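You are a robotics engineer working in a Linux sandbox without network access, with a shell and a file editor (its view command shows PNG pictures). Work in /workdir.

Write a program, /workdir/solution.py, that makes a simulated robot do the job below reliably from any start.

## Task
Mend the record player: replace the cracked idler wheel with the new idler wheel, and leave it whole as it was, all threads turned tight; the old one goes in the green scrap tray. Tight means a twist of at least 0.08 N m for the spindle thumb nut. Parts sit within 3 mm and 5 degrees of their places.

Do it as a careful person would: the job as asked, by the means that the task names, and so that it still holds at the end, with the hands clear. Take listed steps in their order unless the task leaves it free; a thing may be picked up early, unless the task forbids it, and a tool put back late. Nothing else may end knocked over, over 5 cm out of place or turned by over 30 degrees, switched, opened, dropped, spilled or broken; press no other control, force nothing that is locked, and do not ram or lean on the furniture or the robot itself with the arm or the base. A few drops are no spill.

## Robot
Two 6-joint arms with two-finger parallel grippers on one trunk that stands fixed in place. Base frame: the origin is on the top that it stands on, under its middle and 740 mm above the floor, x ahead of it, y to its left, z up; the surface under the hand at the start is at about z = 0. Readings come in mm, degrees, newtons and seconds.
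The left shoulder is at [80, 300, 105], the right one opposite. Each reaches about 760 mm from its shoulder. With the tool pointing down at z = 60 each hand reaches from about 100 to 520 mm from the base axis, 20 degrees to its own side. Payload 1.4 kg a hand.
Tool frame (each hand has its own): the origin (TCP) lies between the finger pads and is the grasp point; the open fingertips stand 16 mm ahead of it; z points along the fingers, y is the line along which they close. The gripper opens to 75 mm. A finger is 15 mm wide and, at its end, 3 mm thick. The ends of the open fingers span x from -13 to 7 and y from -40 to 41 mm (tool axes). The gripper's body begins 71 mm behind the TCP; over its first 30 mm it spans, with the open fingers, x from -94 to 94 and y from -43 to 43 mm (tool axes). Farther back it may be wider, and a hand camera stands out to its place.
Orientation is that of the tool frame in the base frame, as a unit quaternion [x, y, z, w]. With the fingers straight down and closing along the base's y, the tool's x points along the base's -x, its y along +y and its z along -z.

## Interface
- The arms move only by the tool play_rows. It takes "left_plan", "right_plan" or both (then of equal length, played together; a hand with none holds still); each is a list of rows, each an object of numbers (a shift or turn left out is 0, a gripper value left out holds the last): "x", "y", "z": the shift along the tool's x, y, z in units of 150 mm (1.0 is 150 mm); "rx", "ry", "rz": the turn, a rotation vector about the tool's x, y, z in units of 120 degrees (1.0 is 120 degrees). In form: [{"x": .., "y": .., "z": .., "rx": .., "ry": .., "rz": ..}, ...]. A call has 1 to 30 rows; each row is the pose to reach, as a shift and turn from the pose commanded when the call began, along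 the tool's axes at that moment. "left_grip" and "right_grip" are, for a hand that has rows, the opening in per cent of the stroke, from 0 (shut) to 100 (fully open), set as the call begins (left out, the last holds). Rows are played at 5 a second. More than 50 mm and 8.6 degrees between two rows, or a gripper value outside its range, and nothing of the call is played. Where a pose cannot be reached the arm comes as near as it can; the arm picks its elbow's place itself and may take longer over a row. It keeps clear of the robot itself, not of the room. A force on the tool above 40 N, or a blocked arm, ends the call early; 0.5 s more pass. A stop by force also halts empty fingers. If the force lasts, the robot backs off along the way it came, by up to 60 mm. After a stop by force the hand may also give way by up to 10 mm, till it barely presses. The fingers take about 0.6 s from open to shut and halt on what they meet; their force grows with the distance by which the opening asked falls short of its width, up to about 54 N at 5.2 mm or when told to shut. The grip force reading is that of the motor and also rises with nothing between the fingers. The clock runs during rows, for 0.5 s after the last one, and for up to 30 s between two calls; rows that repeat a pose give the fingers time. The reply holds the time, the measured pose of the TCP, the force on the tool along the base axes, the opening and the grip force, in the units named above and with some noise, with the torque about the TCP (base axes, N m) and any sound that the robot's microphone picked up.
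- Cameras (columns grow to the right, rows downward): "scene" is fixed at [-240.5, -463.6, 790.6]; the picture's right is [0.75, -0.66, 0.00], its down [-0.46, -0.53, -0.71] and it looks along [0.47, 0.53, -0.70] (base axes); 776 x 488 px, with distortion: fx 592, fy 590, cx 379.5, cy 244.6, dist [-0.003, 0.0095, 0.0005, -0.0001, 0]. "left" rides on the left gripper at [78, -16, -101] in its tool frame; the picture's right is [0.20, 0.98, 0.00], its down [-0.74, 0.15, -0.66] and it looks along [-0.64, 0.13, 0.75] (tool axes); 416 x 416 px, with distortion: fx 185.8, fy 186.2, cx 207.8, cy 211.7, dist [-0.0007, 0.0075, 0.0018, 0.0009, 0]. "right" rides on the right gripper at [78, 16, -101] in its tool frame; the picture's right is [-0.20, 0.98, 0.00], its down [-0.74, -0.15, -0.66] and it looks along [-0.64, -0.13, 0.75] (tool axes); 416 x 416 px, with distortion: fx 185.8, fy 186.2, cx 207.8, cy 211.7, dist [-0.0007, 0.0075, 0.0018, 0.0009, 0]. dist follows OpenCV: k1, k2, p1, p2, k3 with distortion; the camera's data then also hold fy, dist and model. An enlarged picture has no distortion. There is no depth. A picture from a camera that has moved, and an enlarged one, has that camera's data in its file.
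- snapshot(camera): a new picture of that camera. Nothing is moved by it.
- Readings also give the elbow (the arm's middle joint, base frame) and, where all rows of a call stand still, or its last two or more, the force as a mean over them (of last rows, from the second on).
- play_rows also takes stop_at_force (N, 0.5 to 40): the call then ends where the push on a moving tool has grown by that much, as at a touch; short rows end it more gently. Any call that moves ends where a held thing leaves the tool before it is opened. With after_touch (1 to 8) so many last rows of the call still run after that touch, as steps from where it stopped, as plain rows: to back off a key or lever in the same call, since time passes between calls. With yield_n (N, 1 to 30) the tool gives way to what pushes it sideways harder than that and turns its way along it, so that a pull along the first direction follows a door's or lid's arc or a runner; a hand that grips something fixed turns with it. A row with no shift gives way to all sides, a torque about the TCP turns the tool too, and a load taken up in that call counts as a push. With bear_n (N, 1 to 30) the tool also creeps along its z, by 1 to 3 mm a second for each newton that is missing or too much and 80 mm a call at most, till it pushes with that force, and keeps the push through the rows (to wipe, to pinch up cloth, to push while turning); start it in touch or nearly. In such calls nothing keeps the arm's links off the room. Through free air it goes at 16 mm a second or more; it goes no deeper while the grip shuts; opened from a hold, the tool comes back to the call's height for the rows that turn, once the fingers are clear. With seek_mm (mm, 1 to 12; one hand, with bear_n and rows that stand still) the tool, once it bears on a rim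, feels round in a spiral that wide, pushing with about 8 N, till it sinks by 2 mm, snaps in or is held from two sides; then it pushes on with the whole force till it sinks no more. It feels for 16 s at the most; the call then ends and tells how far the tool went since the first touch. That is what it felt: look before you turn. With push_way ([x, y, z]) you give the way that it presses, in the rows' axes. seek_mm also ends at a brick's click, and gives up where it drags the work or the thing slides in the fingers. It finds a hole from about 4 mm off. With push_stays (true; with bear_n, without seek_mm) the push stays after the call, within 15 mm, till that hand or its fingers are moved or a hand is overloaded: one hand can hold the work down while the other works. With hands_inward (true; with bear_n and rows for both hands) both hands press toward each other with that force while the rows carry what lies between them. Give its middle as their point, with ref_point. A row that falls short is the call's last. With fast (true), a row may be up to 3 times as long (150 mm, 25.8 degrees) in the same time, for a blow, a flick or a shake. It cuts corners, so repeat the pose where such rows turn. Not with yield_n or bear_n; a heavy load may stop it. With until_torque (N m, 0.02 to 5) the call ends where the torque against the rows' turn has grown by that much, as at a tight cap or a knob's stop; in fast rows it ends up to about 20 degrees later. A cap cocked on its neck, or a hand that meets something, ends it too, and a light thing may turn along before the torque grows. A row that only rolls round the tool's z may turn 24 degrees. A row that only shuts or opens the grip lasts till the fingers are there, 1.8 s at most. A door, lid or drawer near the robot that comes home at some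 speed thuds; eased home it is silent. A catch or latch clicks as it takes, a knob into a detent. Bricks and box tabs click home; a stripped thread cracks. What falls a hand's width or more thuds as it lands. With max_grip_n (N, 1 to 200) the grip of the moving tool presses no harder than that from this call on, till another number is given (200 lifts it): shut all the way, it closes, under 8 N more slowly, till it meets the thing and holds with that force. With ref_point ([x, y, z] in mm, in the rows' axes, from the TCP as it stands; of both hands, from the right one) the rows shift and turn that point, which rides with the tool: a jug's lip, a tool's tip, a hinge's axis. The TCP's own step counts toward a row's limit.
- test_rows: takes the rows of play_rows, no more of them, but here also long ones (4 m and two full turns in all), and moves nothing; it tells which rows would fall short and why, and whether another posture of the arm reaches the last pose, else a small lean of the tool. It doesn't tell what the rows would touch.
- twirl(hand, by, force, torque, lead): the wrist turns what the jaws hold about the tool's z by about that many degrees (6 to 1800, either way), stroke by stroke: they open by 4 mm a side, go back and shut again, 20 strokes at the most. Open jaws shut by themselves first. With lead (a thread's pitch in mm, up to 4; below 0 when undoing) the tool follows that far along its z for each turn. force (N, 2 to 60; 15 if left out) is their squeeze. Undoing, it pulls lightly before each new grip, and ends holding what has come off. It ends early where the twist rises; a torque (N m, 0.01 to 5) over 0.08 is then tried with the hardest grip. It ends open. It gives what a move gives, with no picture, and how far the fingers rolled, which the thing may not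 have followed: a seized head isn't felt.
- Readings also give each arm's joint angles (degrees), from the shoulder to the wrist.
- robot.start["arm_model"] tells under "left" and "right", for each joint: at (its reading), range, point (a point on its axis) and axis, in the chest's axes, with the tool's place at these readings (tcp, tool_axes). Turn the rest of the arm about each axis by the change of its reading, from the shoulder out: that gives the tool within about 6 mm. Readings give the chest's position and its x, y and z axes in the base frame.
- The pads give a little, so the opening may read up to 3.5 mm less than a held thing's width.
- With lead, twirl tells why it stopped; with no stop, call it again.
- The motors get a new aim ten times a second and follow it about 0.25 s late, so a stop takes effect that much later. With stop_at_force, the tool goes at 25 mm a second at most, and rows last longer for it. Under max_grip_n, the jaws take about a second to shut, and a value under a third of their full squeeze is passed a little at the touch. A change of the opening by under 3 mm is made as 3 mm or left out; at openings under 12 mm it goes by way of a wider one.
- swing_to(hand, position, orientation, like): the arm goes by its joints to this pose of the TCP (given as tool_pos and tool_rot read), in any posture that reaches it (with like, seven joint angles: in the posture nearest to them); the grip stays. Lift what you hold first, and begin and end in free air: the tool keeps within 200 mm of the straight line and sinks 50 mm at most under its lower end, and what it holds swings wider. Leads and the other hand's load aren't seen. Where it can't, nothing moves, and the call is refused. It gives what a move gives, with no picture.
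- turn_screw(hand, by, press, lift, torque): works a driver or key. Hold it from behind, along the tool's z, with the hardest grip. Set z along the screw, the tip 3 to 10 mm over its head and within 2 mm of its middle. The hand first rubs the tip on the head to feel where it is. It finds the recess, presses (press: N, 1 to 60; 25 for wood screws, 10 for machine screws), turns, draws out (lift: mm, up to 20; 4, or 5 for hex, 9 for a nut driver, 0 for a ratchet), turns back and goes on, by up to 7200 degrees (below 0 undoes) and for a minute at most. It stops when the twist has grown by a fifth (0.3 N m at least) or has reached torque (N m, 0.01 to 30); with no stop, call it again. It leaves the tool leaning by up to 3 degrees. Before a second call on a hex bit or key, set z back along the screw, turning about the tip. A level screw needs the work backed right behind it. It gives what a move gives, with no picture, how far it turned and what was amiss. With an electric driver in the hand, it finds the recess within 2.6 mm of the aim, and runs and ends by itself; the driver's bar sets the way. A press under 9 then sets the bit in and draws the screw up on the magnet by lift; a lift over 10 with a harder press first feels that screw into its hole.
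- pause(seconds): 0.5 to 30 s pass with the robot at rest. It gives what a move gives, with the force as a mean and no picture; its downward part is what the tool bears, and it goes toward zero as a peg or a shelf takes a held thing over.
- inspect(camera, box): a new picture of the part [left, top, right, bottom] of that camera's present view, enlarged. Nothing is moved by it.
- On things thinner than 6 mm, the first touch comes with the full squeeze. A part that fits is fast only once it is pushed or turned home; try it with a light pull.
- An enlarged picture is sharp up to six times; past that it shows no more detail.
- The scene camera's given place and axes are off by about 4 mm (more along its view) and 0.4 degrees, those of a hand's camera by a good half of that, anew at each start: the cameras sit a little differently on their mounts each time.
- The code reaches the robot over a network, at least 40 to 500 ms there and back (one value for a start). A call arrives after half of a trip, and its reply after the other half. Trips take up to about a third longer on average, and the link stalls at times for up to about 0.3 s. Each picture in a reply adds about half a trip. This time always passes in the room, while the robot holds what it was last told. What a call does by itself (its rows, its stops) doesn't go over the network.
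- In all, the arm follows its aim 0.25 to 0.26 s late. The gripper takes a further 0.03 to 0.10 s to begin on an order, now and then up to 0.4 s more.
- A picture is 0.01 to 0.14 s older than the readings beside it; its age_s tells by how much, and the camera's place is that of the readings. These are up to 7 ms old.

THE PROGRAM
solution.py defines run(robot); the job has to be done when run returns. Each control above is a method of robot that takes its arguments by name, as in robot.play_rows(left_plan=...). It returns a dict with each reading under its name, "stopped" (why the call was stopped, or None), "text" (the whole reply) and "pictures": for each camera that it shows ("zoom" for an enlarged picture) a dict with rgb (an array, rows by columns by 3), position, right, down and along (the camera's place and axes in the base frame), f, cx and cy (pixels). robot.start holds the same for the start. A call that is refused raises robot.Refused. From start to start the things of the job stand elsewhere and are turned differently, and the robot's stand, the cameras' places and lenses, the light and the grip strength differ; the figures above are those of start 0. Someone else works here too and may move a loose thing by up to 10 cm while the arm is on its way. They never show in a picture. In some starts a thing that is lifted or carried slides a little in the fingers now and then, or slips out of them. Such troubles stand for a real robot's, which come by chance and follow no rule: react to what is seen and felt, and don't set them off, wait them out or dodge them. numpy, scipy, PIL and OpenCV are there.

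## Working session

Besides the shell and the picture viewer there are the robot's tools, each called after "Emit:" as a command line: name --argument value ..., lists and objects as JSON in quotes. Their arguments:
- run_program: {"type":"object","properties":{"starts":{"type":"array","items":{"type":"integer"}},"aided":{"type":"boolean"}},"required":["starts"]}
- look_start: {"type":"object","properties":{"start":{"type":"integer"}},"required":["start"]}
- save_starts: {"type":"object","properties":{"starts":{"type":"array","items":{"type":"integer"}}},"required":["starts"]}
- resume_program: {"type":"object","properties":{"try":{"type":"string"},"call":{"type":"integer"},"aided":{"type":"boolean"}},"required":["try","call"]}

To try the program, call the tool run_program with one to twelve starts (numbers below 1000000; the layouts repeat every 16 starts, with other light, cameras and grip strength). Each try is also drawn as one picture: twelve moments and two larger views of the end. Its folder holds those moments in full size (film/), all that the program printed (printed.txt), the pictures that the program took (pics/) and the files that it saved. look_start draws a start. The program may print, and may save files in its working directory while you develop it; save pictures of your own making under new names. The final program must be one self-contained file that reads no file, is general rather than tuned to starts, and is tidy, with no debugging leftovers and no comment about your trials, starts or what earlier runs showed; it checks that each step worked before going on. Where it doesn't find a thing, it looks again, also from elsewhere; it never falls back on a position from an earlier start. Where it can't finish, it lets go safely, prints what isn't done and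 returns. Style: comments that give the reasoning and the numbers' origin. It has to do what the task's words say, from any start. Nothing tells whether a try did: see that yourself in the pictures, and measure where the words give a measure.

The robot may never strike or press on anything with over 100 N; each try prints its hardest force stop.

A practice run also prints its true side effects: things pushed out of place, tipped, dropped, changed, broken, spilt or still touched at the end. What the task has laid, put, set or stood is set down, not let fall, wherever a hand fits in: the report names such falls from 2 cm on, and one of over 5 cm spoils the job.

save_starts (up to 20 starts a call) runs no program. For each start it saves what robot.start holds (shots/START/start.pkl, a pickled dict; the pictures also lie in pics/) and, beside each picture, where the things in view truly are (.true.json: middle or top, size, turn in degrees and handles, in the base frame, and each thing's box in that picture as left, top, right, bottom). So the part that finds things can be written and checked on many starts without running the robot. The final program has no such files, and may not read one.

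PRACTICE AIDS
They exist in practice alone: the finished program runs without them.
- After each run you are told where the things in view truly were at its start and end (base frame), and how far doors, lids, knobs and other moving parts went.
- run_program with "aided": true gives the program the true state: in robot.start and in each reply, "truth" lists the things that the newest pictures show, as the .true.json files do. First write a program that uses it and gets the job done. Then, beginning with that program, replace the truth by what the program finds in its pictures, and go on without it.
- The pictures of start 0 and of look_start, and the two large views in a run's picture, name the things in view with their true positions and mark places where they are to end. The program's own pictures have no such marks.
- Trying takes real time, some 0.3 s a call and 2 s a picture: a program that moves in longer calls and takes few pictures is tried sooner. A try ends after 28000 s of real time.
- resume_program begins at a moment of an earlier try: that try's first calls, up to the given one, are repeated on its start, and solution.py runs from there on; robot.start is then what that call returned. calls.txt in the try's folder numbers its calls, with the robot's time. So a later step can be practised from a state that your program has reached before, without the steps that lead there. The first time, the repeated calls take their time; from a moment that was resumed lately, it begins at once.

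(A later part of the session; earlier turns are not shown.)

```bash
cd /workdir && cat dev/x5.py && wc -l src/*.py && cat src/f_job.py
```

```text
def _run(robot):
    job=Job(robot); job.get_ready(); job.survey(); arm=job.arms['left']; nut=job.nut
    def test(tag,sq,roll,angles):
        nut.squeeze=sq; job.grip_nut(arm,roll); out=[]; r0=arm.roll(arm.pose)
        def rd():
            T=np.array(arm.reply['left_wrist_torque']); F=np.array(arm.reply['left_wrist_force']); r=arm.pose[:3,:3]@[.044,0,0]
            return T[2],(T+np.cross(r,F))[2],(arm.joints-arm.aim)[5],r0-arm.roll(arm.pose),arm.width
        out.append((0,*rd()))
        for a in angles:
            st=arm.play(arm.aims_through([job.nut_pose(roll-a)],turn=6))
            out.append((a,*rd()))
            if st: break
        LOG('TEST',tag,sq,roll,np.array(out).round(2).tolist()); arm.relax()
    job.come_to_nut(arm,100)
    for sq in (30,60):
        for roll in (100,20): test('tight',sq,roll,(3,6,9,12,16,20,25,30))
    test('tight',30,100,(10,40,70,100,130,160,190))
    nut.squeeze=60
    for k in range(3):
        job.grip_nut(arm,-100); arm.play(arm.aims_through([job.nut_pose(100,.5)],turn=20),fast=True)
    for sq in (30,60):
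        for roll in (100,20): test('free',sq,roll,(3,6,9,12,16,20,25,30))
    for k in range(3): test('mixed',30,100,(10,40,70,100,130,160,190))
    arm.open(44); arm.move(raised(arm.pose,20)); job.withdraw()
  107 src/a_geometry.py
  151 src/b_vision.py
  139 src/c_things.py
  298 src/d_arm.py
  371 src/e_bench.py
  439 src/f_job.py
 1505 total
# ------------------------------------------------------------------------------ the job

STROKE_ROLL = 100  # the wrist rolls 118 degrees either way; the rest is for its errors
TIGHT = 0.25       # N m: well over the 0.08 asked for, since friction blurs the reading by 0.07
STROKES = 24       # twice what the thread's six turns take
ATTEMPTS = 8
PARKING = {"left": (240, 270), "right": (160, -130)}  # open bench on each arm's side of the player


class Job(Bench):
    """The steps of the repair.  Each can be begun again from whatever a setback left."""

    # ---- taking and putting down

    @staticmethod
    def grasp_pose(part, hand):
        """The hand, turned as it is, with its pads on the part and its lowest corner at the height for that."""
        lowest = apply(hand, [(x, 0, FINGERTIP) for x in (-6, 7)])[:, 2].min()
        return frame(*(part.pose[:3, 3] - [*apply(hand, PAD)[:2], lowest - part.tips])) @ hand

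    def choose_grasp(self, arm, part, opening):
        """Beside the robot or the leaflet there is room only at another lean.  What has failed comes last."""
        choices = []
        for lean in np.unique((part.lean + np.arange(-40, 26, 5)).clip(-30, 30)):
            for cost, pose in self.turns(arm, lambda yaw: self.grasp_pose(part, hand_frame(yaw, lean))):
                failures = sum(norm(arm.gap(pose, tried)) < 30 for tried in part.tried)
                choices.append((cost + 3 * (lean != part.lean) + abs(lean - part.lean) / 5 + 5 * failures, pose))
        pose = self.best_pose(arm, choices, opening, but=part)
        if pose is None:
            raise Setback(f"the {part.name} is out of reach")
        return pose

    def close_on(self, arm, part):
        arm.shut(part.squeeze)
        LOG("shut", part.name, arm.width) #dev
        if not part.width - 4.5 < arm.width < part.width + 2:
            raise Setback(f"the fingers did not close on the {part.name}")

    def confirm(self, arm, thing, search=12):
        if not self.locate(arm, thing, search):
            raise Setback(f"the {thing.name} is not where it was")

    def grip(self, arm, part):
        """Grips a part where it rests, and measures how it is held."""
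        opening = min(STROKE, part.width + 18)
        if not part.mounted:
            self.find(arm, part)
        hand = self.choose_grasp(arm, part, opening)
        part.tried.append(hand)
        self.travel(arm, raised(hand, 30), opening)
        self.confirm(arm, part, search=20)
        arm.move(raised(self.grasp_pose(part, hand), 12), step=10)
        self.confirm(arm, part)
        for _ in range(4):
            arm.approach(self.grasp_pose(part, hand))
            self.confirm(arm, part)
            gap = arm.gap(arm.pose, self.grasp_pose(part, hand))
            LOG("reach", gap) #dev
            if norm(gap[:2]) < 1.5 and abs(gap[2]) < 1.2:
                break
        if norm(gap[:3]) > 4:
            raise Setback(f"the hand does not get to the {part.name}")
        self.close_on(arm, part)
        part.tried.clear()
        # While it still rests, its height is known, so one picture fixes how it is held.
        self.locate(arm, part, search=6)
        self.take_up(arm, part)

    def take_up(self, arm, part):
        arm.part, arm.hold, arm.trim = part, inv(arm.pose) @ part.pose, np.zeros(6)
        part.pose, part.mounted = None, False
        LOG("  hold", (inv(arm.hold))[:3, 3]) #dev

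    def height_of_load(self, arm):
        return (arm.pose @ arm.hold)[2, 3]

    def pick(self, part):
        """Has a part in its hand, lifted clear of its pin.  Returns that arm."""
        arm = self.arms[part.side]
        if arm.part is not part:
            self.grip(arm, part)
            self.lift(arm)
        return arm

    def pick_squarely(self, part):
        """Fitting needs the usual grip; a part held at another lean is put down in the open and taken anew."""
        arm = self.pick(part)
        if abs(np.degrees(np.arcsin(-arm.hold[0, 2])) - part.lean) > 4:
            self.park(arm, self.free_place(arm, part.radius))
        return self.pick(part)

    def lift(self, arm):
        part, start, height = arm.part, arm.pose, self.height_of_load(arm)
        on_pin = self.is_over_pin(part, start @ arm.hold, 5) and height > DECK_Z
        rise = max(part.entry + 10 - height if on_pin else 0, min(15, LOOK_HEIGHT - start[2, 3]), 0)
        for extra in (0, 12):  # 10 N more for a clip that sits tight
            arm.move(raised(start, rise + extra), step=5)
            LOG("lifted %.1f of %.1f" % (self.height_of_load(arm) - height, rise)) #dev
            if not on_pin or self.height_of_load(arm) > min(height + rise - 8, part.entry):
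                return
        self.let_go(arm)
        raise Setback(f"the {part.name} does not come off")

    def load_at(self, arm, place, yaw):
        """The tool's pose that has the load upright at a place."""
        heading = bearing(inv(arm.hold)[:3, 1]) - 90
        return frame(*place, yaw - heading) @ inv(arm.hold)

    def bring(self, arm, place, above):
        """Carries the load over a place.  Returns a yaw with room to let go there, or None."""
        arm.offset = arm.surveyed  # what the last look added to that holds only where it was taken
        pose = self.best_pose(arm, self.turns(arm, lambda yaw: self.load_at(arm, place, yaw)), arm.part.width + 12)
        if pose is None:
            return None
        self.travel(arm, raised(pose, above))
        return arm.outward(pose) + arm.roll(pose)

    def press(self, arm, goal, lag):
        """Lowers the hand toward a goal and past it, until it is held `lag` mm behind its command.

        The arm is a spring of about 0.8 N/mm, which tells a touch better than the force readings."""
        depth = lag + 2
        for _ in range(4):
            arm.move(raised(goal, -depth), step=4)
            behind = arm.pose[2, 3] - (goal[2, 3] - depth)
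            LOG("press %.1f" % depth, "behind %.1f" % behind, "load z %.1f" % self.height_of_load(arm), arm.reply.get("heard"), arm.reply[arm.side + "_wrist_force"]) #dev
            if behind > lag:
                return
            depth += lag + 2 - behind
        raise Setback(f"the {arm.part.name} found nothing to rest on")

    def let_go(self, arm):
        part = arm.part
        arm.relax()
        pose = arm.pose @ arm.hold
        arm.open(part.width + 12)
        part.pose = frame(*pose[:3, 3], bearing(pose[:3, 0]))

    def set_down(self, arm, place, yaw):
        part = arm.part
        self.check_hold(arm)
        goal = self.load_at(arm, place, yaw)
        arm.move(raised(goal, 8), step=12)
        self.press(arm, goal, 4.5)
        self.let_go(arm)
        part.pose[2, 3] = place[2]
        arm.move(raised(arm.pose, 30), step=8)

    def park(self, arm, place):
        yaw = self.bring(arm, place, 20)
        if yaw is None:
            raise Trouble(f"there is no place to put the {arm.part.name} down")
        if place[2] > DECK_Z - 10:
            self.look(arm)
        self.set_down(arm, place, yaw)

    def free_place(self, arm, radius, taken=()):
        """The roomiest place on the bench before an arm."""
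        places = grid((*PARKING[arm.side], 16), 100, 5)
        room = np.min([solid.distance(places) for solid in self.obstacles() + list(taken)], 0) - radius
        # A part may overhang the bench's edge, but its middle keeps well back from it.
        room = np.minimum(room, BENCH_LEFT - 25 - radius / 4 - places[:, 1])
        # Near the arm's foot or the trunk, the hand would meet the robot itself.
        for centre in (arm.pivots[0, :2], (0, 0)):
            room = np.minimum(room, norm(places[:, :2] - centre, axis=1) - 160)
        return places[room.argmax()] * [1, 1, 0]

    # ---- fitting a part on its pin

    def start_on_pin(self, arm, yaw, bite):
        """Gets the load's bore `bite` mm onto its pin."""
        part = arm.part
        # The pins' tips guide it in from 1.5 mm off.  After two misses it tries all round.
        for aside in ((0, 0), (0, 0), (1.2, 0), (-1.2, 0), (0, 1.2), (0, -1.2), (2.2, 0), (-2.2, 0)):
            def at(height):
                return self.load_at(arm, apply(self.on_pin(part, height, yaw), (*aside, 0)), yaw)

            self.watch_load(arm)
            for _ in range(5):
                arm.approach(at(part.entry + 4))
                self.watch_load(arm)
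                gap = arm.gap(arm.pose @ arm.hold, at(part.entry + 4) @ arm.hold)
                LOG("align", gap) #dev
                if norm(gap[:2]) < 0.8:
                    break
            arm.move(at(part.entry - 8), step=2)
            self.watch_load(arm)
            LOG("entered %.1f" % (part.entry - self.height_of_load(arm)), arm.gap(arm.pose @ arm.hold, at(0) @ arm.hold)[[0, 1, 3, 4]]) #dev
            if self.height_of_load(arm) < part.entry - bite and self.is_over_pin(part, arm.pose @ arm.hold, 2.5):
                return
            arm.move(at(part.entry + 12), step=5)
        raise Setback(f"the {part.name} does not go on")

    def watch_load(self, arm):
        self.look(arm)
        self.check_hold(arm)

    def fit_part(self, arm, part, snaps=False):
        """Puts a part on its pin, presses it home, and looks."""
        seat = self.on_pin(part, part.seat)[:3, 3]
        if part.mounted:
            if part.pose[2, 3] < part.seat + 2 and not snaps:
                return
            self.grip(arm, part)
            yaw = arm.outward(arm.pose) + arm.roll(arm.pose)
        else:
            yaw = self.bring(self.pick_squarely(part), seat, part.entry + 14 - part.seat)
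            if yaw is None:
                self.park(arm, self.free_place(arm, part.radius))
                raise Setback(f"the {part.name} needs another grip")
            self.start_on_pin(arm, yaw, 3.5)
        arm.heard = ""
        for lag in (22, 32) if snaps else (5,):  # for the clip some 20 N and, if need be, 28 N
            if "snap" not in arm.heard:
                self.press(arm, self.load_at(arm, seat, yaw), lag)
        self.let_go(arm)
        arm.move(raised(arm.pose, 15), step=8)
        if not self.is_on_pin(arm, part, [part.pose[2, 3], part.seat]) or part.pose[2, 3] > part.seat + 2:
            raise Setback(f"the {part.name} is not home")
        LOG("seated %.1f" % (part.pose[2, 3] - part.seat), arm.heard) #dev
        part.pose = self.on_pin(part, part.seat)

    # ---- the thumb nut

    def nut_pose(self, roll, rise=0):
        hand = hand_frame(self.arms["left"].outward(self.nut.pose) + roll, 0)
        return raised(self.grasp_pose(self.nut, hand), rise)

    def see_nut(self, arm):
        if not self.is_on_pin(arm, self.nut, [self.nut.pose[2, 3]]):
            self.nut.mounted = False
            raise Setback("the thumb nut is not on the spindle")

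    def grip_nut(self, arm, roll):
        """Rolls the open hand round to one end of a stroke and grips the nut on the spindle."""
        arm.play([arm.aim] + arm.aims_through([self.nut_pose(roll, 7)], turn=24), opening=44, fast=True)
        for _ in range(3):
            arm.approach(self.nut_pose(roll))
            self.see_nut(arm)
            gap = arm.gap(arm.pose, self.nut_pose(roll))
            LOG("at nut z %.2f" % self.nut.pose[2, 3], gap) #dev
            # Any lower and the fingertips would take the platter's hub with them.
            if norm(gap[:2]) < 2 and -2.5 < gap[2] < 2:
                break
        self.close_on(arm, self.nut)

    def come_to_nut(self, arm, roll):
        self.travel(arm, self.nut_pose(roll, 25), 44)
        self.look(arm)

    def unscrew(self, arm):
        nut = self.nut
        self.come_to_nut(arm, -STROKE_ROLL)
        for _ in range(STROKES):
            self.grip_nut(arm, -STROKE_ROLL)
            hold = inv(arm.pose) @ nut.pose
            arm.play(arm.aims_through([self.nut_pose(STROKE_ROLL, 0.5)], turn=20), fast=True)
            if nut.pose[2, 3] < nut.seat + 4.3:  # the thread is 6 mm long
                continue
            # A pull of some 10 N: a free nut follows it by 9 mm, one on its thread by what the pads give.
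            before = arm.pose
            arm.move(raised(before, 11), step=6)
            LOG("pull %.1f" % (arm.pose[2, 3] - before[2, 3]), arm.reply["left_wrist_force"]) #dev
            if arm.pose[2, 3] - before[2, 3] > 6.5:
                nut.pose = arm.pose @ hold
                self.take_up(arm, nut)
                return self.lift(arm)
            arm.relax()
        raise Trouble("the thumb nut does not come off")

    def start_nut(self, arm):
        nut = self.nut
        # From this high the camera sees the spindle's tip under the nut.
        top = self.on_pin(nut, SPINDLE_TOP + 30)
        yaw = arm.outward(top) + STROKE_ROLL
        self.pick_squarely(nut)
        arm.offset = arm.surveyed
        self.travel(arm, self.load_at(arm, top[:3, 3], yaw))
        self.find_spindle(arm)
        self.start_on_pin(arm, yaw, 1.2)
        nut.pose, nut.mounted, arm.part = self.on_pin(nut, self.height_of_load(arm)), True, None
        arm.relax()

    def turn_home(self, arm):
        """Screws the gripped nut down until two strokes in a row stall at the tightening torque."""
        nut, stalls = self.nut, 0
        for _ in range(STROKES):
            last_turns = nut.pose[2, 3] < nut.seat + 1.5  # slowly, so that the stop comes in time
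            push = (arm.pose - self.nut_pose(STROKE_ROLL))[2, 3] - 3.5  # some 3 N make the thread catch
            aims = arm.aims_through([self.nut_pose(STROKE_ROLL, push), self.nut_pose(-STROKE_ROLL, push)],
                                    turn=6 if last_turns else 20)
            stopped = arm.play(aims, until_torque=TIGHT, fast=not last_turns)
            LOG("stroke", stopped, "roll %.0f" % arm.roll(arm.pose), arm.reply["left_wrist_torque"], arm.reply["left_wrist_force"], arm.width) #dev
            stalls = stalls + 1 if last_turns and "torque" in (stopped or "") else 0
            arm.relax()
            if stalls >= 2 and arm.roll(arm.pose) > STROKE_ROLL - 45:
                arm.open(44)
                arm.move(raised(arm.pose, 15), step=8)
                return self.see_nut(arm)
            self.grip_nut(arm, STROKE_ROLL)
        raise Trouble("the thumb nut does not come tight")

    # ---- the steps

    def get_ready(self):
        for arm in self.arms.values():
            arm.swing(arm.solve(arm.home, arm.joints))
            arm.open(STROKE)
            arm.calibrate()
            LOG("mount", untwist(inv(inv(arm.lens.pose) @ arm.forward(Arm(self.robot, arm.side).joints)[0]) @ arm.mount)) #dev

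    def remove_nut(self, arm):
        if self.nut.mounted:
            self.unscrew(arm)
        for_platter = Solid.drum(self.platter.radius, (0, 40), self.free_place(arm, self.platter.radius))
        self.park(self.pick(self.nut), self.free_place(arm, self.nut.radius, [for_platter]))

    def remove_platter(self, arm):
        self.park(self.pick(self.platter), self.free_place(arm, self.platter.radius))

    def remove_clip(self, arm):
        # It waits on the deck, from where it cannot fall far, out of the right hand's way.
        self.park(self.pick(self.clip), apply(self.player.pose, (-35, -40, DECK_Z)))

    def scrap_old_wheel(self, arm):
        wheel = self.old_wheel
        self.find(arm, self.tray)
        if not wheel.mounted and arm.part is not wheel:
            self.find(arm, wheel)
            if self.is_in_tray(wheel):
                return
        yaw = self.bring(self.pick(wheel), apply(self.tray.pose, (0, 0, TRAY_FLOOR)), 40)
        if yaw is None:
            raise Setback("the hand has no room over the scrap tray")
        self.confirm(arm, self.tray, search=25)
        self.set_down(arm, apply(self.tray.pose, (0, 0, TRAY_FLOOR)), yaw)
        self.confirm(arm, wheel)
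        if not self.is_in_tray(wheel):
            raise Setback("the cracked wheel is not in the scrap tray")

    def fit_new_wheel(self, arm):
        self.fit_part(arm, self.new_wheel)

    def fit_clip(self, arm):
        self.fit_part(arm, self.clip, snaps=True)

    def fit_platter(self, arm):
        self.fit_part(arm, self.platter)

    def screw_on(self, arm):
        if self.nut.mounted:
            self.come_to_nut(arm, STROKE_ROLL)
            self.grip_nut(arm, STROKE_ROLL)
        else:
            self.start_nut(arm)
            CHECKPOINT(self, "nut entered") #dev
        self.turn_home(arm)

    # ---- seeing it through

    def back_off(self, arm):
        """Frees a hand from whatever it is at, keeping its load if it still has one."""
        arm.recover()
        if arm.part:
            arm.shut(arm.part.squeeze)
            self.lift(arm)
        else:
            if arm.width > 5:  # it may be shut on something
                arm.open(min(arm.width + 12, STROKE))
            arm.move(raised(arm.pose, np.clip(LOOK_HEIGHT - arm.pose[2, 3], 0, 35)), step=8)
        arm.recover()
        arm.offset = arm.surveyed

    def take_stock(self, arm):
        """After a setback: a part that got loose has either slid down its pin or lies about."""
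        loose = [part for part in self.parts if part.pose is not None and not part.mounted]
        at_pin = [part for part in loose if self.is_over_pin(part, part.pose, 12)]
        for part in loose:
            part.pose = frame(*self.resting_places(part, part.pose[None, :3, 3])[0])
        if at_pin or self.player_missed:
            self.regain_player(arm)
        for part in at_pin:
            self.is_on_pin(arm, part, part.seat + np.array([0, 3, 6]))

    def persist(self, step, arm):
        """Does a step with one arm, or with both if that is None, and repeats it after a setback."""
        for attempt in range(ATTEMPTS):
            try:
                if arm is None:
                    return step()
                if attempt:
                    self.back_off(arm)
                    self.take_stock(arm)
                self.withdraw(but=arm)
                return step(arm)
            except (Setback, self.robot.Refused) as setback:
                LOG("SETBACK", setback) #dev
                reason = setback
        raise Trouble(reason)

    def give_up(self, arm):
        """Puts down what the hand holds and takes it out of the way."""
        for _ in range(3):
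            try:
                self.back_off(arm)
                if arm.part:
                    self.park(arm, self.free_place(arm, arm.part.radius))
                return self.travel(arm, arm.home)
            except (Setback, Trouble, self.robot.Refused) as trouble:
                print(f"The {arm.side} hand is not clear yet: {trouble}.")

    def mend(self, first=0):
        left, right = self.arms.values()
        steps = [("get the hands ready", self.get_ready, None),
                 ("find the record player", self.survey, None),
                 ("take the thumb nut off", self.remove_nut, left),
                 ("take the platter off", self.remove_platter, left),
                 ("take the idler clip off", self.remove_clip, left),
                 ("put the cracked wheel into the scrap tray", self.scrap_old_wheel, right),
                 ("fit the new wheel", self.fit_new_wheel, right),
                 ("fit the idler clip", self.fit_clip, left),
                 ("fit the platter", self.fit_platter, left),
                 ("screw the thumb nut tight", self.screw_on, left),
                 ("take the hands clear", self.withdraw, None)]
        for done, (_, step, arm) in enumerate(steps):
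            if done < first: continue #dev
            CHECKPOINT(self, done) #dev
            try:
                self.persist(step, arm)
            except Trouble as trouble:
                print(f"Stopped, since {trouble}.  Not done: {'; '.join(name for name, _, _ in steps[done:])}.")
                for hand in [arm] if arm else [left, right]:
                    self.give_up(hand)
                return
        print("The record player is mended.")


def run(robot):
    Job(robot).mend()
```

```bash
cd /workdir && cat src/d_arm.py
```

```text
# ------------------------------------------------------------------------------ the arms

JOINTS = [0, 1, 3, 4, 5, 6]  # of the seven readings, the third is no joint of this arm
# Friction holds each joint until its command is this far ahead; gravity adds a little bias.
FRICTION = np.array([0.35, 0.9, 0.8, 0.55, 0.65, 0.55])
BIAS = np.array([0, -0.1, -0.2, 0, 0, 0])
STROKE = 75.0    # the fingers' full opening
FINGERTIP = 17.0  # how far ahead of the TCP the fingertips touch
PAD = (0, 0, 12)  # the spot between the fingers that goes on a flat part's rim

# Corners of the finger's edges that the hand camera sees: x, y from the inner face, z.
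FINGER_EDGES = [
    ((6.04, 0.06, 15.14), (-5.7, -0.15, 13.96), (0, -1, 0), 8),
    ((-5.7, -0.15, 13.96), (-30.89, 0.74, -15.01), (0, -1, 0), 24),
    ((6.69, 2.79, 15.8), (6.72, 7.74, -12.19), (0, 1, 0), 16),
    ((6.72, 7.74, -12.19), (6.83, 15.1, -30.02), (0, 1, 0), 14),
]


def finger_outline(width):
    edges = []
    for side in (-1, 1):
        for start, end, outward, count in FINGER_EDGES:
            a, b, mirror = np.add(start, (0, width / 2, 0)), np.add(end, (0, width / 2, 0)), np.array([1, side, 1])
            edges.append(line((a + 0.12 * (b - a)) * mirror, (b + 0.12 * (a - b)) * mirror,
                              outward * mirror, DARK, count))
    return edges


def finger_section(z):
    """The finger is a wedge that widens toward -x: its least x and its thickness at this z."""
    return -6 - 0.87 * (FINGERTIP - z), np.interp(-z, (-FINGERTIP, 12, 30, 71), (3, 8, 15, 30))


def hand_solids(width):
    fingers = [Solid([(x, side * (width / 2 + y), z) for z in (FINGERTIP, -71) for least, thick in [finger_section(z)]
                      for x in (least, 7.5) for y in (0, thick)]) for side in (-1, 1)]
    return fingers + [Solid.box((-94, 8), (-52, 52), (-150, -58))]


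def hand_points(width):
    """Points all over fingers, body, camera and wrist, close enough for the spindle not to slip between."""
    points = [(x, y, z) for x in np.linspace(-94, 104, 12) for y in np.linspace(-43, 43, 5)
              for z in (-71 if x < 20 else -82, -125)]
    for z in (-150, -190, -230):  # the hand rolls about x = -44; the wrist stands out to any side of that
        points += list(ring(72, z, range(0, 360, 20), (-44, 0)))
    for z in np.linspace(FINGERTIP, -71, 16):
        least, thick = finger_section(z)
        points += [(x, side * (width / 2 + y), z) for side in (-1, 1) for y in (0, thick)
                   for x in np.linspace(least, 7, int((7 - least) / 7) + 2)]
    return np.array(points)


def hand_frame(yaw, lean):
    """Fingers down, leaning toward `yaw`, which is also the way that the camera looks."""
    return frame(yaw=yaw) @ twist([0, 0, 0, 0, 180 - lean, 0])


def raised(pose, by):
    return frame(z=by) @ pose


class Arm:
    """One arm, driven joint by joint, since friction and the readings' errors sit in the joints.

    joints are the readings, aim the command, and offset what the camera says that the readings
    lack.  The poses that it takes and gives are true ones, as far as that is known."""

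    def __init__(self, robot, side):
        self.robot, self.side = robot, side
        model, chest = robot.start["arm_model"][side], np.array(robot.start["chest position"]).round()
        self.zero, self.range = np.array(model["at"])[JOINTS], np.array(model["range"])[JOINTS]
        self.axes = np.array(model["axis"])[JOINTS]
        self.axes /= norm(self.axes, axis=1, keepdims=True)
        self.pivots = np.array(model["point"])[JOINTS] + chest
        self.tool = from_axes(model["tool_axes"], model["tcp"] + chest)
        self.home = frame(260, self.pivots[0, 1], 150) @ hand_frame(0, 0)
        self.offset = self.surveyed = self.trim = np.zeros(6)
        self.part = self.hold = None  # what it holds, and that part's pose in the tool's frame
        self.heard = ""
        self.take(robot.start)
        self.aim = self.joints
        self.lens = Picture(robot.start["pictures"][side])
        self.mount = inv(self.lens.pose) @ self.forward(self.joints)[0]  # the tool, seen from the camera

    # ---- kinematics

    def forward(self, joints):
        """The tool's pose, and its shift and turn for a degree of each joint."""
        pose, axes, pivots = np.eye(4), [], []
        turns = Rotation.from_rotvec(self.axes * (joints - self.zero)[:, None], degrees=True).as_matrix()
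        for axis, pivot, turn in zip(self.axes, self.pivots, turns):
            axes.append(pose[:3, :3] @ axis)
            pivots.append(apply(pose, pivot))
            pose = pose @ np.block([[turn, (pivot - turn @ pivot)[:, None]], [np.zeros(3), 1]])
        pose = pose @ self.tool
        return pose, np.vstack([np.radians(np.cross(axes, pose[:3, 3] - pivots)).T, np.transpose(axes)])

    @staticmethod
    def gap(pose, goal):
        """Shift and turn from a pose to a goal, along the base's axes."""
        return np.r_[goal[:3, 3] - pose[:3, 3], untwist(goal @ inv(pose))[3:]]

    def solve(self, goal, joints, limited=True):
        """The readings that give this pose.  Where a joint runs out, the hand leans instead."""
        low, high = self.range[:, 0] + 1, self.range[:, 1] - 1
        for _ in range(30):
            pose, jacobian = self.forward(joints + self.offset)
            gap = self.gap(pose, goal)
            step = np.linalg.solve(jacobian.T @ jacobian + 1e-4 * np.eye(6), jacobian.T @ gap)
            stuck = limited & (((joints >= high) & (step > 0)) | ((joints <= low) & (step < 0)))
            if stuck.any():
                jacobian = jacobian * ~stuck
                step = np.linalg.solve(jacobian.T @ jacobian + 1e-4 * np.eye(6), jacobian.T @ gap)
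            joints = joints + step * min(1, 15 / max(abs(step).max(), 1e-9))
            joints = joints.clip(low, high) if limited else joints
            if abs(step).max() < 1e-3:
                break
        return joints

    def reaches(self, goal):
        usual = self.zero + [self.outward(goal) * self.axes[0, 2], 0, 0, 0, 0, 0]
        gap = self.gap(self.forward(self.solve(goal, usual) + self.offset)[0], goal)
        return norm(gap[:3]) < 2 and norm(gap[3:]) < 3

    def outward(self, pose):
        """The bearing of a place from the arm's foot: the yaw at which the wrist is not rolled."""
        return bearing(pose[:3, 3] - self.pivots[0])

    def swung(self, pose, limit):
        """The pose, swung round the arm's foot until its bearing is within the limit."""
        foot, outward = frame(*self.pivots[0, :2]), self.outward(pose)
        return foot @ frame(yaw=np.clip(outward, -limit, limit) - outward) @ inv(foot) @ pose

    def roll(self, pose):
        return wrap(bearing(pose[:3, 1]) - 90 - self.outward(pose))

    @property
    def pose(self):
        return self.forward(self.joints + self.offset)[0]

    @property
    def view(self):
        """Takes base points to the camera's frame."""
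        return self.mount @ inv(self.pose)

    def is_really_at(self, pose):
        self.offset = self.offset + self.solve(pose, self.joints, limited=False) - self.joints

    # ---- readings

    def take(self, reply):
        self.reply, self.width = reply, reply[self.side + "_gripper_width"]
        self.heard += reply.get("heard") or ""
        # The angles are rounded to 0.1 degrees; the tool's pose, read with them, fills that in.
        joints = np.array(reply[self.side + "_joint angles"])[JOINTS]
        read = from_axes(Rotation.from_quat(reply[self.side + "_tool_rot"]).as_matrix().T,
                         reply[self.side + "_tool_pos"])
        pose, jacobian = self.forward(joints)
        noise = np.array([0.15] * 3 + [0.05] * 3)
        self.joints = joints + np.linalg.lstsq(np.vstack([jacobian / noise[:, None], np.eye(6) / 0.035]),
                                               np.r_[self.gap(pose, read) / noise, np.zeros(6)], rcond=None)[0]

    def picture(self, around=None, radius=0):
        """The camera's whole view, or enlarged to `radius` mm round a point of the base frame."""
        box = np.r_[0, 0, self.lens.size]
        if around is not None:
            point = apply(self.view, around)
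            half = np.clip(radius * self.lens.focal[0] / max(point[2], 50), self.lens.size[0] / 12, 150)
            middle = self.lens.pixels(point).clip(half, self.lens.size - half)
            box = np.r_[middle - half, middle + half]
        return Picture(self.robot.inspect(camera=self.side, box=box.tolist())["pictures"]["zoom"])

    def calibrate(self):
        """The camera sits a few mm off its given place; the open fingers show where it really is."""
        picture = self.picture(apply(self.pose, (-4, 0, -4)), 66)
        mount, share = fit(picture, self.mount, lambda eye: finger_outline(self.width), [],
                           (3, 3, 3, 0.3, 0.3, 0.3), (20, 14, 10, 6, 4, 3, 3))
        if share > 0.6:
            self.mount = mount
        return share > 0.6

    # ---- motion

    def swing(self, aim):
        """An absolute move, which also makes the command known."""
        self.aim, goal = aim, self.forward(aim)[0]
        self.take(self.robot.swing_to(hand=self.side, position=goal[:3, 3].tolist(),
                                      orientation=Rotation.from_matrix(goal[:3, :3]).as_quat().tolist(),
                                      like=np.insert(aim, 2, 0).tolist()))

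    def within_range(self, aims):
        return np.clip(aims, self.range[:, 0] + 0.1, self.range[:, 1] - 0.1)

    def plan(self, aims):
        """The robot's rows for these commands."""
        begin = inv(self.forward(self.aim)[0])
        return {self.side + "_plan": [
            dict(zip(("x", "y", "z", "rx", "ry", "rz"),
                     (untwist(begin @ self.forward(aim)[0]) / ([150] * 3 + [120] * 3)).tolist())) for aim in aims]}

    def gets_through(self, poses, margin):
        """Asks the robot whether this path is clear of its body, with a margin at the last two poses."""
        toward = [bearing(centre - poses[-1][:3, 3]) for centre in (self.pivots[0], 0)]  # own foot, trunk
        probes = [frame(*shift) @ pose for pose in poses[-2:] for shift in ring(margin, -4, toward)]
        aims = self.aims_through(poses + probes, step=60, turn=30)
        aims = aims[:-6][::len(aims) // 24 + 1] + aims[-6:]
        return "fall short" not in self.robot.test_rows(**self.plan(self.within_range(aims)))["text"]

    def play(self, aims, opening=None, **options):
        """Commands these joint angles, a row each.  Returns why it stopped early, if it did."""
        longest = np.array([45, 8.4]) * (3 if options.get("fast") else 1)
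        rows, last = [], self.aim
        for aim in self.within_range(aims):
            step = self.gap(self.forward(last)[0], self.forward(aim)[0])
            count = int(max(norm(step.reshape(2, 3), axis=1) / longest)) + 1
            rows += list(np.linspace(last, aim, count + 1)[1:])
            last = aim
        if opening is not None:
            options[self.side + "_grip"] = float(np.clip(100 * opening / STROKE, 0, 100))
        for first in range(0, len(rows), 30):
            chunk = rows[first:first + 30]
            self.take(self.robot.play_rows(**self.plan(chunk), **options))
            stopped = self.reply["stopped"]
            short = "out of reach" in self.reply["text"]
            self.aim = self.joints if stopped or short else chunk[-1]  # a stop sets the command to the reading
            if short:
                raise Setback("the arm's own body is in its way")
            if self.part and self.width < self.part.width - 5:
                part, self.part, self.trim = self.part, None, np.zeros(6)
                part.pose = frame(*(self.pose @ self.hold)[:3, 3])
                raise Setback(f"the {part.name} slipped out of the fingers")
            if stopped:
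                return stopped
        return None

    def between(self, start, end, step, turn=7):
        """Poses from one to another.  The way curves round the arm's foot, and so keeps off it."""
        foot = self.pivots[0] * [1, 1, 0]
        ends = np.array([[norm((pose[:3, 3] - foot)[:2]), self.outward(pose), pose[2, 3], self.roll(pose)]
                         for pose in (start, end)])

        def upright(radius, outward, z, roll):
            return frame(*foot, outward) @ frame(radius, 0, z, roll)

        first = inv(upright(*ends[0])) @ start
        lean = untwist(inv(first) @ inv(upright(*ends[1])) @ end)
        change = ends[1] - ends[0]
        count = int(max(norm(end[:3, 3] - start[:3, 3]) / step, abs(change[1] + change[3]) / turn, norm(lean) / 5)) + 1
        return [upright(*(ends[0] + t * change)) @ first @ twist(t * lean) for t in np.arange(1, count + 1) / count]

    def aims_through(self, poses, step=25, turn=7):
        """Commands for a path.  Each joint is told more by what friction will take from it."""
        wanted = resting = self.joints
        ahead, start, aims = (self.aim - self.joints - self.trim - BIAS).clip(-FRICTION, FRICTION), self.pose, []
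        for end in poses:
            for pose in self.between(start, end, step, turn):
                wanted = self.solve(pose, wanted)
                moves = np.abs(wanted - resting) > 0.08
                ahead = np.where(moves, FRICTION * np.sign(wanted - resting), ahead)
                resting = np.where(moves, wanted, resting)
                aims.append(wanted + ahead + BIAS + self.trim)
            start = end
        return aims

    def move(self, *poses, step=25, **options):
        aims = self.aims_through(poses, step)
        stopped = self.play(aims + aims[-1:], **options)  # the repeated row lets it come to rest
        if stopped:
            raise Setback(stopped)

    def approach(self, goal):
        """Comes down on the goal from just above it, and learns how the load makes the arm sag.

        A small correction sticks and then jumps; a fresh run from above ends within about 0.7 mm."""
        above = [raised(goal, 8)] if self.pose[2, 3] < goal[2, 3] + 6 else []
        self.move(*above, goal, step=5)
        self.trim = (self.trim + 0.4 * (self.solve(goal, self.joints) - self.joints)).clip(-1.5, 1.5)

    def relax(self):
        """Takes out the force with which the hand presses."""
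        self.play([self.joints + BIAS + self.trim] * 2)

    def recover(self):
        """Like relax, but after a stop that has left the command known only roughly."""
        try:
            self.swing(self.within_range(self.joints + BIAS + self.trim))
        except self.robot.Refused:  # too near its own body for that; rows still get it away
            self.aim = self.joints

    def shut(self, force):
        self.play([self.aim], opening=0, max_grip_n=force)

    def open(self, width):
        self.part, self.trim = None, np.zeros(6)
        self.play([self.aim], opening=width)
```

```bash
cd /workdir && cat src/c_things.py; grep -n "thumb nut" src_019/c_things.py src_018/c_things.py
```

```text
# ------------------------------------------------------------------------ the things

# The player's frame has its origin on the bench under the spindle, and x toward the tone arm.
# All sizes here were measured in the hand cameras' pictures.
DECK_X, DECK_Y, DECK_Z = (-88.0, 152.0), (-99.5, 90.5), 57.8
SPINDLE, SPINDLE_TOP = (0.0, 0.0), 112.0
POST, POST_TOP = (38.0, -38.0), 79.5  # the idler wheel's post
MOTOR = (14.6, -38.0)
KNOB = (-72.1, -81.7)

PLAYER_SOLIDS = [
    Solid.box((-93, 157), (-104.5, 95.5), (0, DECK_Z - 1)),  # case
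    Solid.box((113, 139), (-92, 86), (80, 101)),             # tone arm
    Solid.box((110, 142), (52, 84), (57, 85)),               # its bearing
    Solid.drum(11, (57, 72), KNOB),
    Solid.drum(8.5, (57, 69.5), SPINDLE),
    Solid.drum(3.7, (69, 100), SPINDLE),
    Solid.drum(1, (100, SPINDLE_TOP - 0.5), SPINDLE),        # slim, so that its own edges show
    Solid.drum(2.7, (57, POST_TOP), POST),
    Solid.drum(2.7, (59, 73), MOTOR),
]
TRAY_HALF, TRAY_FLOOR, TRAY_TOP = (50.0, 42.5), 4.0, 22.0

# The robot keeps clear of itself only by its readings, which can be a centimetre off.
# So its trunk is drawn that much too thick here.
STAND_SOLIDS = [
    Solid.drum(57, (0, 55)),    # the trunk's foot
    Solid.drum(45, (55, 110)),  # its turret, and the pole that leans back from there
    Solid(np.vstack([ring(32, z, range(0, 360, 30), (x, 0)) for x, z in ((0, 95), (-160, 548))])),
    *[Solid.box((15, 105), (y - 105, y + 105), (0, 15)) for y in (-300, 300)],  # the arms' plates
    *[Solid.drum(30, (0, 130), (60, y)) for y in (-300, 300)],                  # and their feet
]
BENCH_LEFT = 400.0  # the bench ends flush with the left arm's plate


def border(xs, ys, z, mix, pitch):
    """The four sides of a rectangle, short of its rounded corners: low x, high x, low y, high y."""
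    (x0, x1), (y0, y1) = xs, ys
    sides = [((x0, y0 + 6), (x0, y1 - 6), (-1, 0, 0)), ((x1, y0 + 6), (x1, y1 - 6), (1, 0, 0)),
             ((x0 + 6, y0), (x1 - 6, y0), (0, -1, 0)), ((x0 + 6, y1), (x1 - 6, y1), (0, 1, 0))]
    return [line(np.r_[a, z], np.r_[b, z], outward, mix, int(norm(np.subtract(a, b)) / pitch))
            for a, b, outward in sides]


def deck_outline(eye):
    return border(DECK_X, DECK_Y, DECK_Z, LIGHT, 4) + [
        arc(7.1, 58.2, DARK, 24, (60, 300), MOTOR),
        *silhouette(eye, (9, DECK_Z, NO_BLUE), (9, 70, NO_BLUE), 36, SPINDLE)]


def tray_outline(eye):
    """A far wall's rim stands out against the bench, a near one's against the shade inside."""
    a, b = TRAY_HALF
    near = eye[0] < -a, eye[0] > a, eye[1] < -b, eye[1] > b
    outer = border((-a, a), (-b, b), TRAY_TOP - 0.5, GREEN, 3)
    inner = border((2.7 - a, a - 2.7), (2.7 - b, b - 2.7), TRAY_TOP - 0.3, DARK, 5)
    return [inner[side] if near[side] else outer[side] for side in range(4)]


def nut_outline(eye):
    # Only its top face is free of knurls.  Brass mirrors its surroundings, so that may be light or dark.
    return [arc(11.7, 11, ANY, 72), arc(3.3, 11, ANY, 24)]


def spindle_outline(eye):
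    """The steel tip against the platter's cream hub; the origin is the middle of its top."""
    toward = bearing(eye)
    sides = [line(*ring(3, 0, [angle]) - [(0, 0, 6), (0, 0, 1.5)], ring(1, 0, [angle])[0], -YELLOW, 12)
             for angle in (toward - 90, toward + 90)]
    return sides + [arc(2.2, 0, -YELLOW, 20, (toward + 130, toward + 230))]


def clip_outline(eye):
    # Between the fingers its top lies in shade, where only the lack of blue is left of the yellow.
    return silhouette(eye, (7.1, 0, YELLOW), (6.1, 10.2, NO_BLUE), 60) + [arc(2.7, 10.1, -YELLOW, 12)]


def platter_outline(eye):
    return [arc(75.1, 26, DARK, 120), *silhouette(eye, (19.05, 27.2, LIGHT), (19.1, 39.5, LIGHT), 72)]


def old_wheel_outline(eye):
    # Its grey tyre is now lighter and now darker than what lies behind; the brown disc is sure.
    return [arc(15, 8, BROWN, 72)]


def new_wheel_outline(eye):
    return [arc(15, 8, LIGHT, 72), arc(2.8, 10.2, DARK, 12), *silhouette(eye, (20, 0.6, DARK), (20, 7.8, DARK), 48)]


class Thing:
    """Something to be found: outline is for the fine fit, marks and gap for the coarse scan."""

    def __init__(self, name, radius, outline, marks, gap, solids):
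        self.name, self.radius, self.outline, self.solids = name, radius, outline, solids
        self.marks, self.gap = np.vstack(marks), gap
        self.freedom = (10, 10, 4, 1, 1, 0.01)  # how far from its guessed pose on the bench it may seem
        self.pose = None  # in the base frame, as last seen; None while unknown or in a hand


class Part(Thing):
    """A round part with a bore, which goes on a pin of the player."""

    def __init__(self, name, outline, marks, gap, drums, *, side, width, tips, squeeze, lean, pin, seat, entry,
                 play=0.2):
        # The solids stay a little inside the true shape, so that they do not hide its own edges.
        super().__init__(name, drums[0][0], outline, marks, gap,
                         [Solid.drum(radius - 0.9, (low + 0.7, high - 0.7)) for radius, low, high in drums])
        self.height = drums[-1][2]
        self.side = side        # the hand that handles it
        self.width = width      # of what the fingers close on
        self.tips = tips        # height of the fingertips over its underside
        self.squeeze = squeeze  # N
        self.lean = lean        # of the hand from the vertical; it spares the wrist's pitch joint
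        self.pin = pin
        self.seat = seat        # its height when it is home
        self.entry = entry      # its height when the bore's mouth meets the pin's tip
        self.play = play        # how far off its pin it may seem; a crisp outline needs no such help
        self.mounted = False    # whether it is on its pin, home or not
        self.tried = []         # the hand's poses at which the present grip has failed


def make_parts():
    wheel = dict(drums=[(20, 0, 8), (6, 7, 10)], side="right", width=40, tips=1.5, squeeze=40, lean=10,
                 pin=POST, seat=61.0, entry=POST_TOP)
    return (
        Part("thumb nut", nut_outline, [arc(13, 6, YELLOW, 16)], 6, [(12.5, 0, 11)], side="left", width=25,
             tips=3.0, squeeze=60, lean=0, pin=SPINDLE, seat=104.3, entry=SPINDLE_TOP, play=3),
        # The platter's bore begins 8 mm above its rim.
        Part("platter", platter_outline, [arc(21, 34, LIGHT, 16), arc(76, 26, DARK, 24)], 8,
             [(78.5, 0, 26), (19, 25, 40)], side="left", width=38, tips=29.5, squeeze=60, lean=6,
             pin=SPINDLE, seat=62.0, entry=SPINDLE_TOP - 8),
        Part("idler clip", clip_outline, [arc(8.5, 5, YELLOW, 16)], 4, [(7, 0, 10)], side="left", width=14,
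             tips=2.5, squeeze=60, lean=0, pin=POST, seat=71.5, entry=POST_TOP),
        Part("cracked wheel", old_wheel_outline, [arc(15, 8, BROWN, 24)], 3, **wheel),
        Part("new wheel", new_wheel_outline, [arc(14.7, 8, LIGHT, 24), arc(20.5, 6, DARK, 16)], 2.8, **wheel),
    )


src_019/c_things.py:120:        Part("thumb nut", nut_outline, [arc(13, 6, YELLOW, 16)], 6, [(12.5, 0, 11)], side="left", width=25,
src_018/c_things.py:109:        Part("thumb nut", nut_outline, [arc(13, 6, YELLOW, 16)], 6, [(12.5, 0, 11)], side="left", width=25,
```

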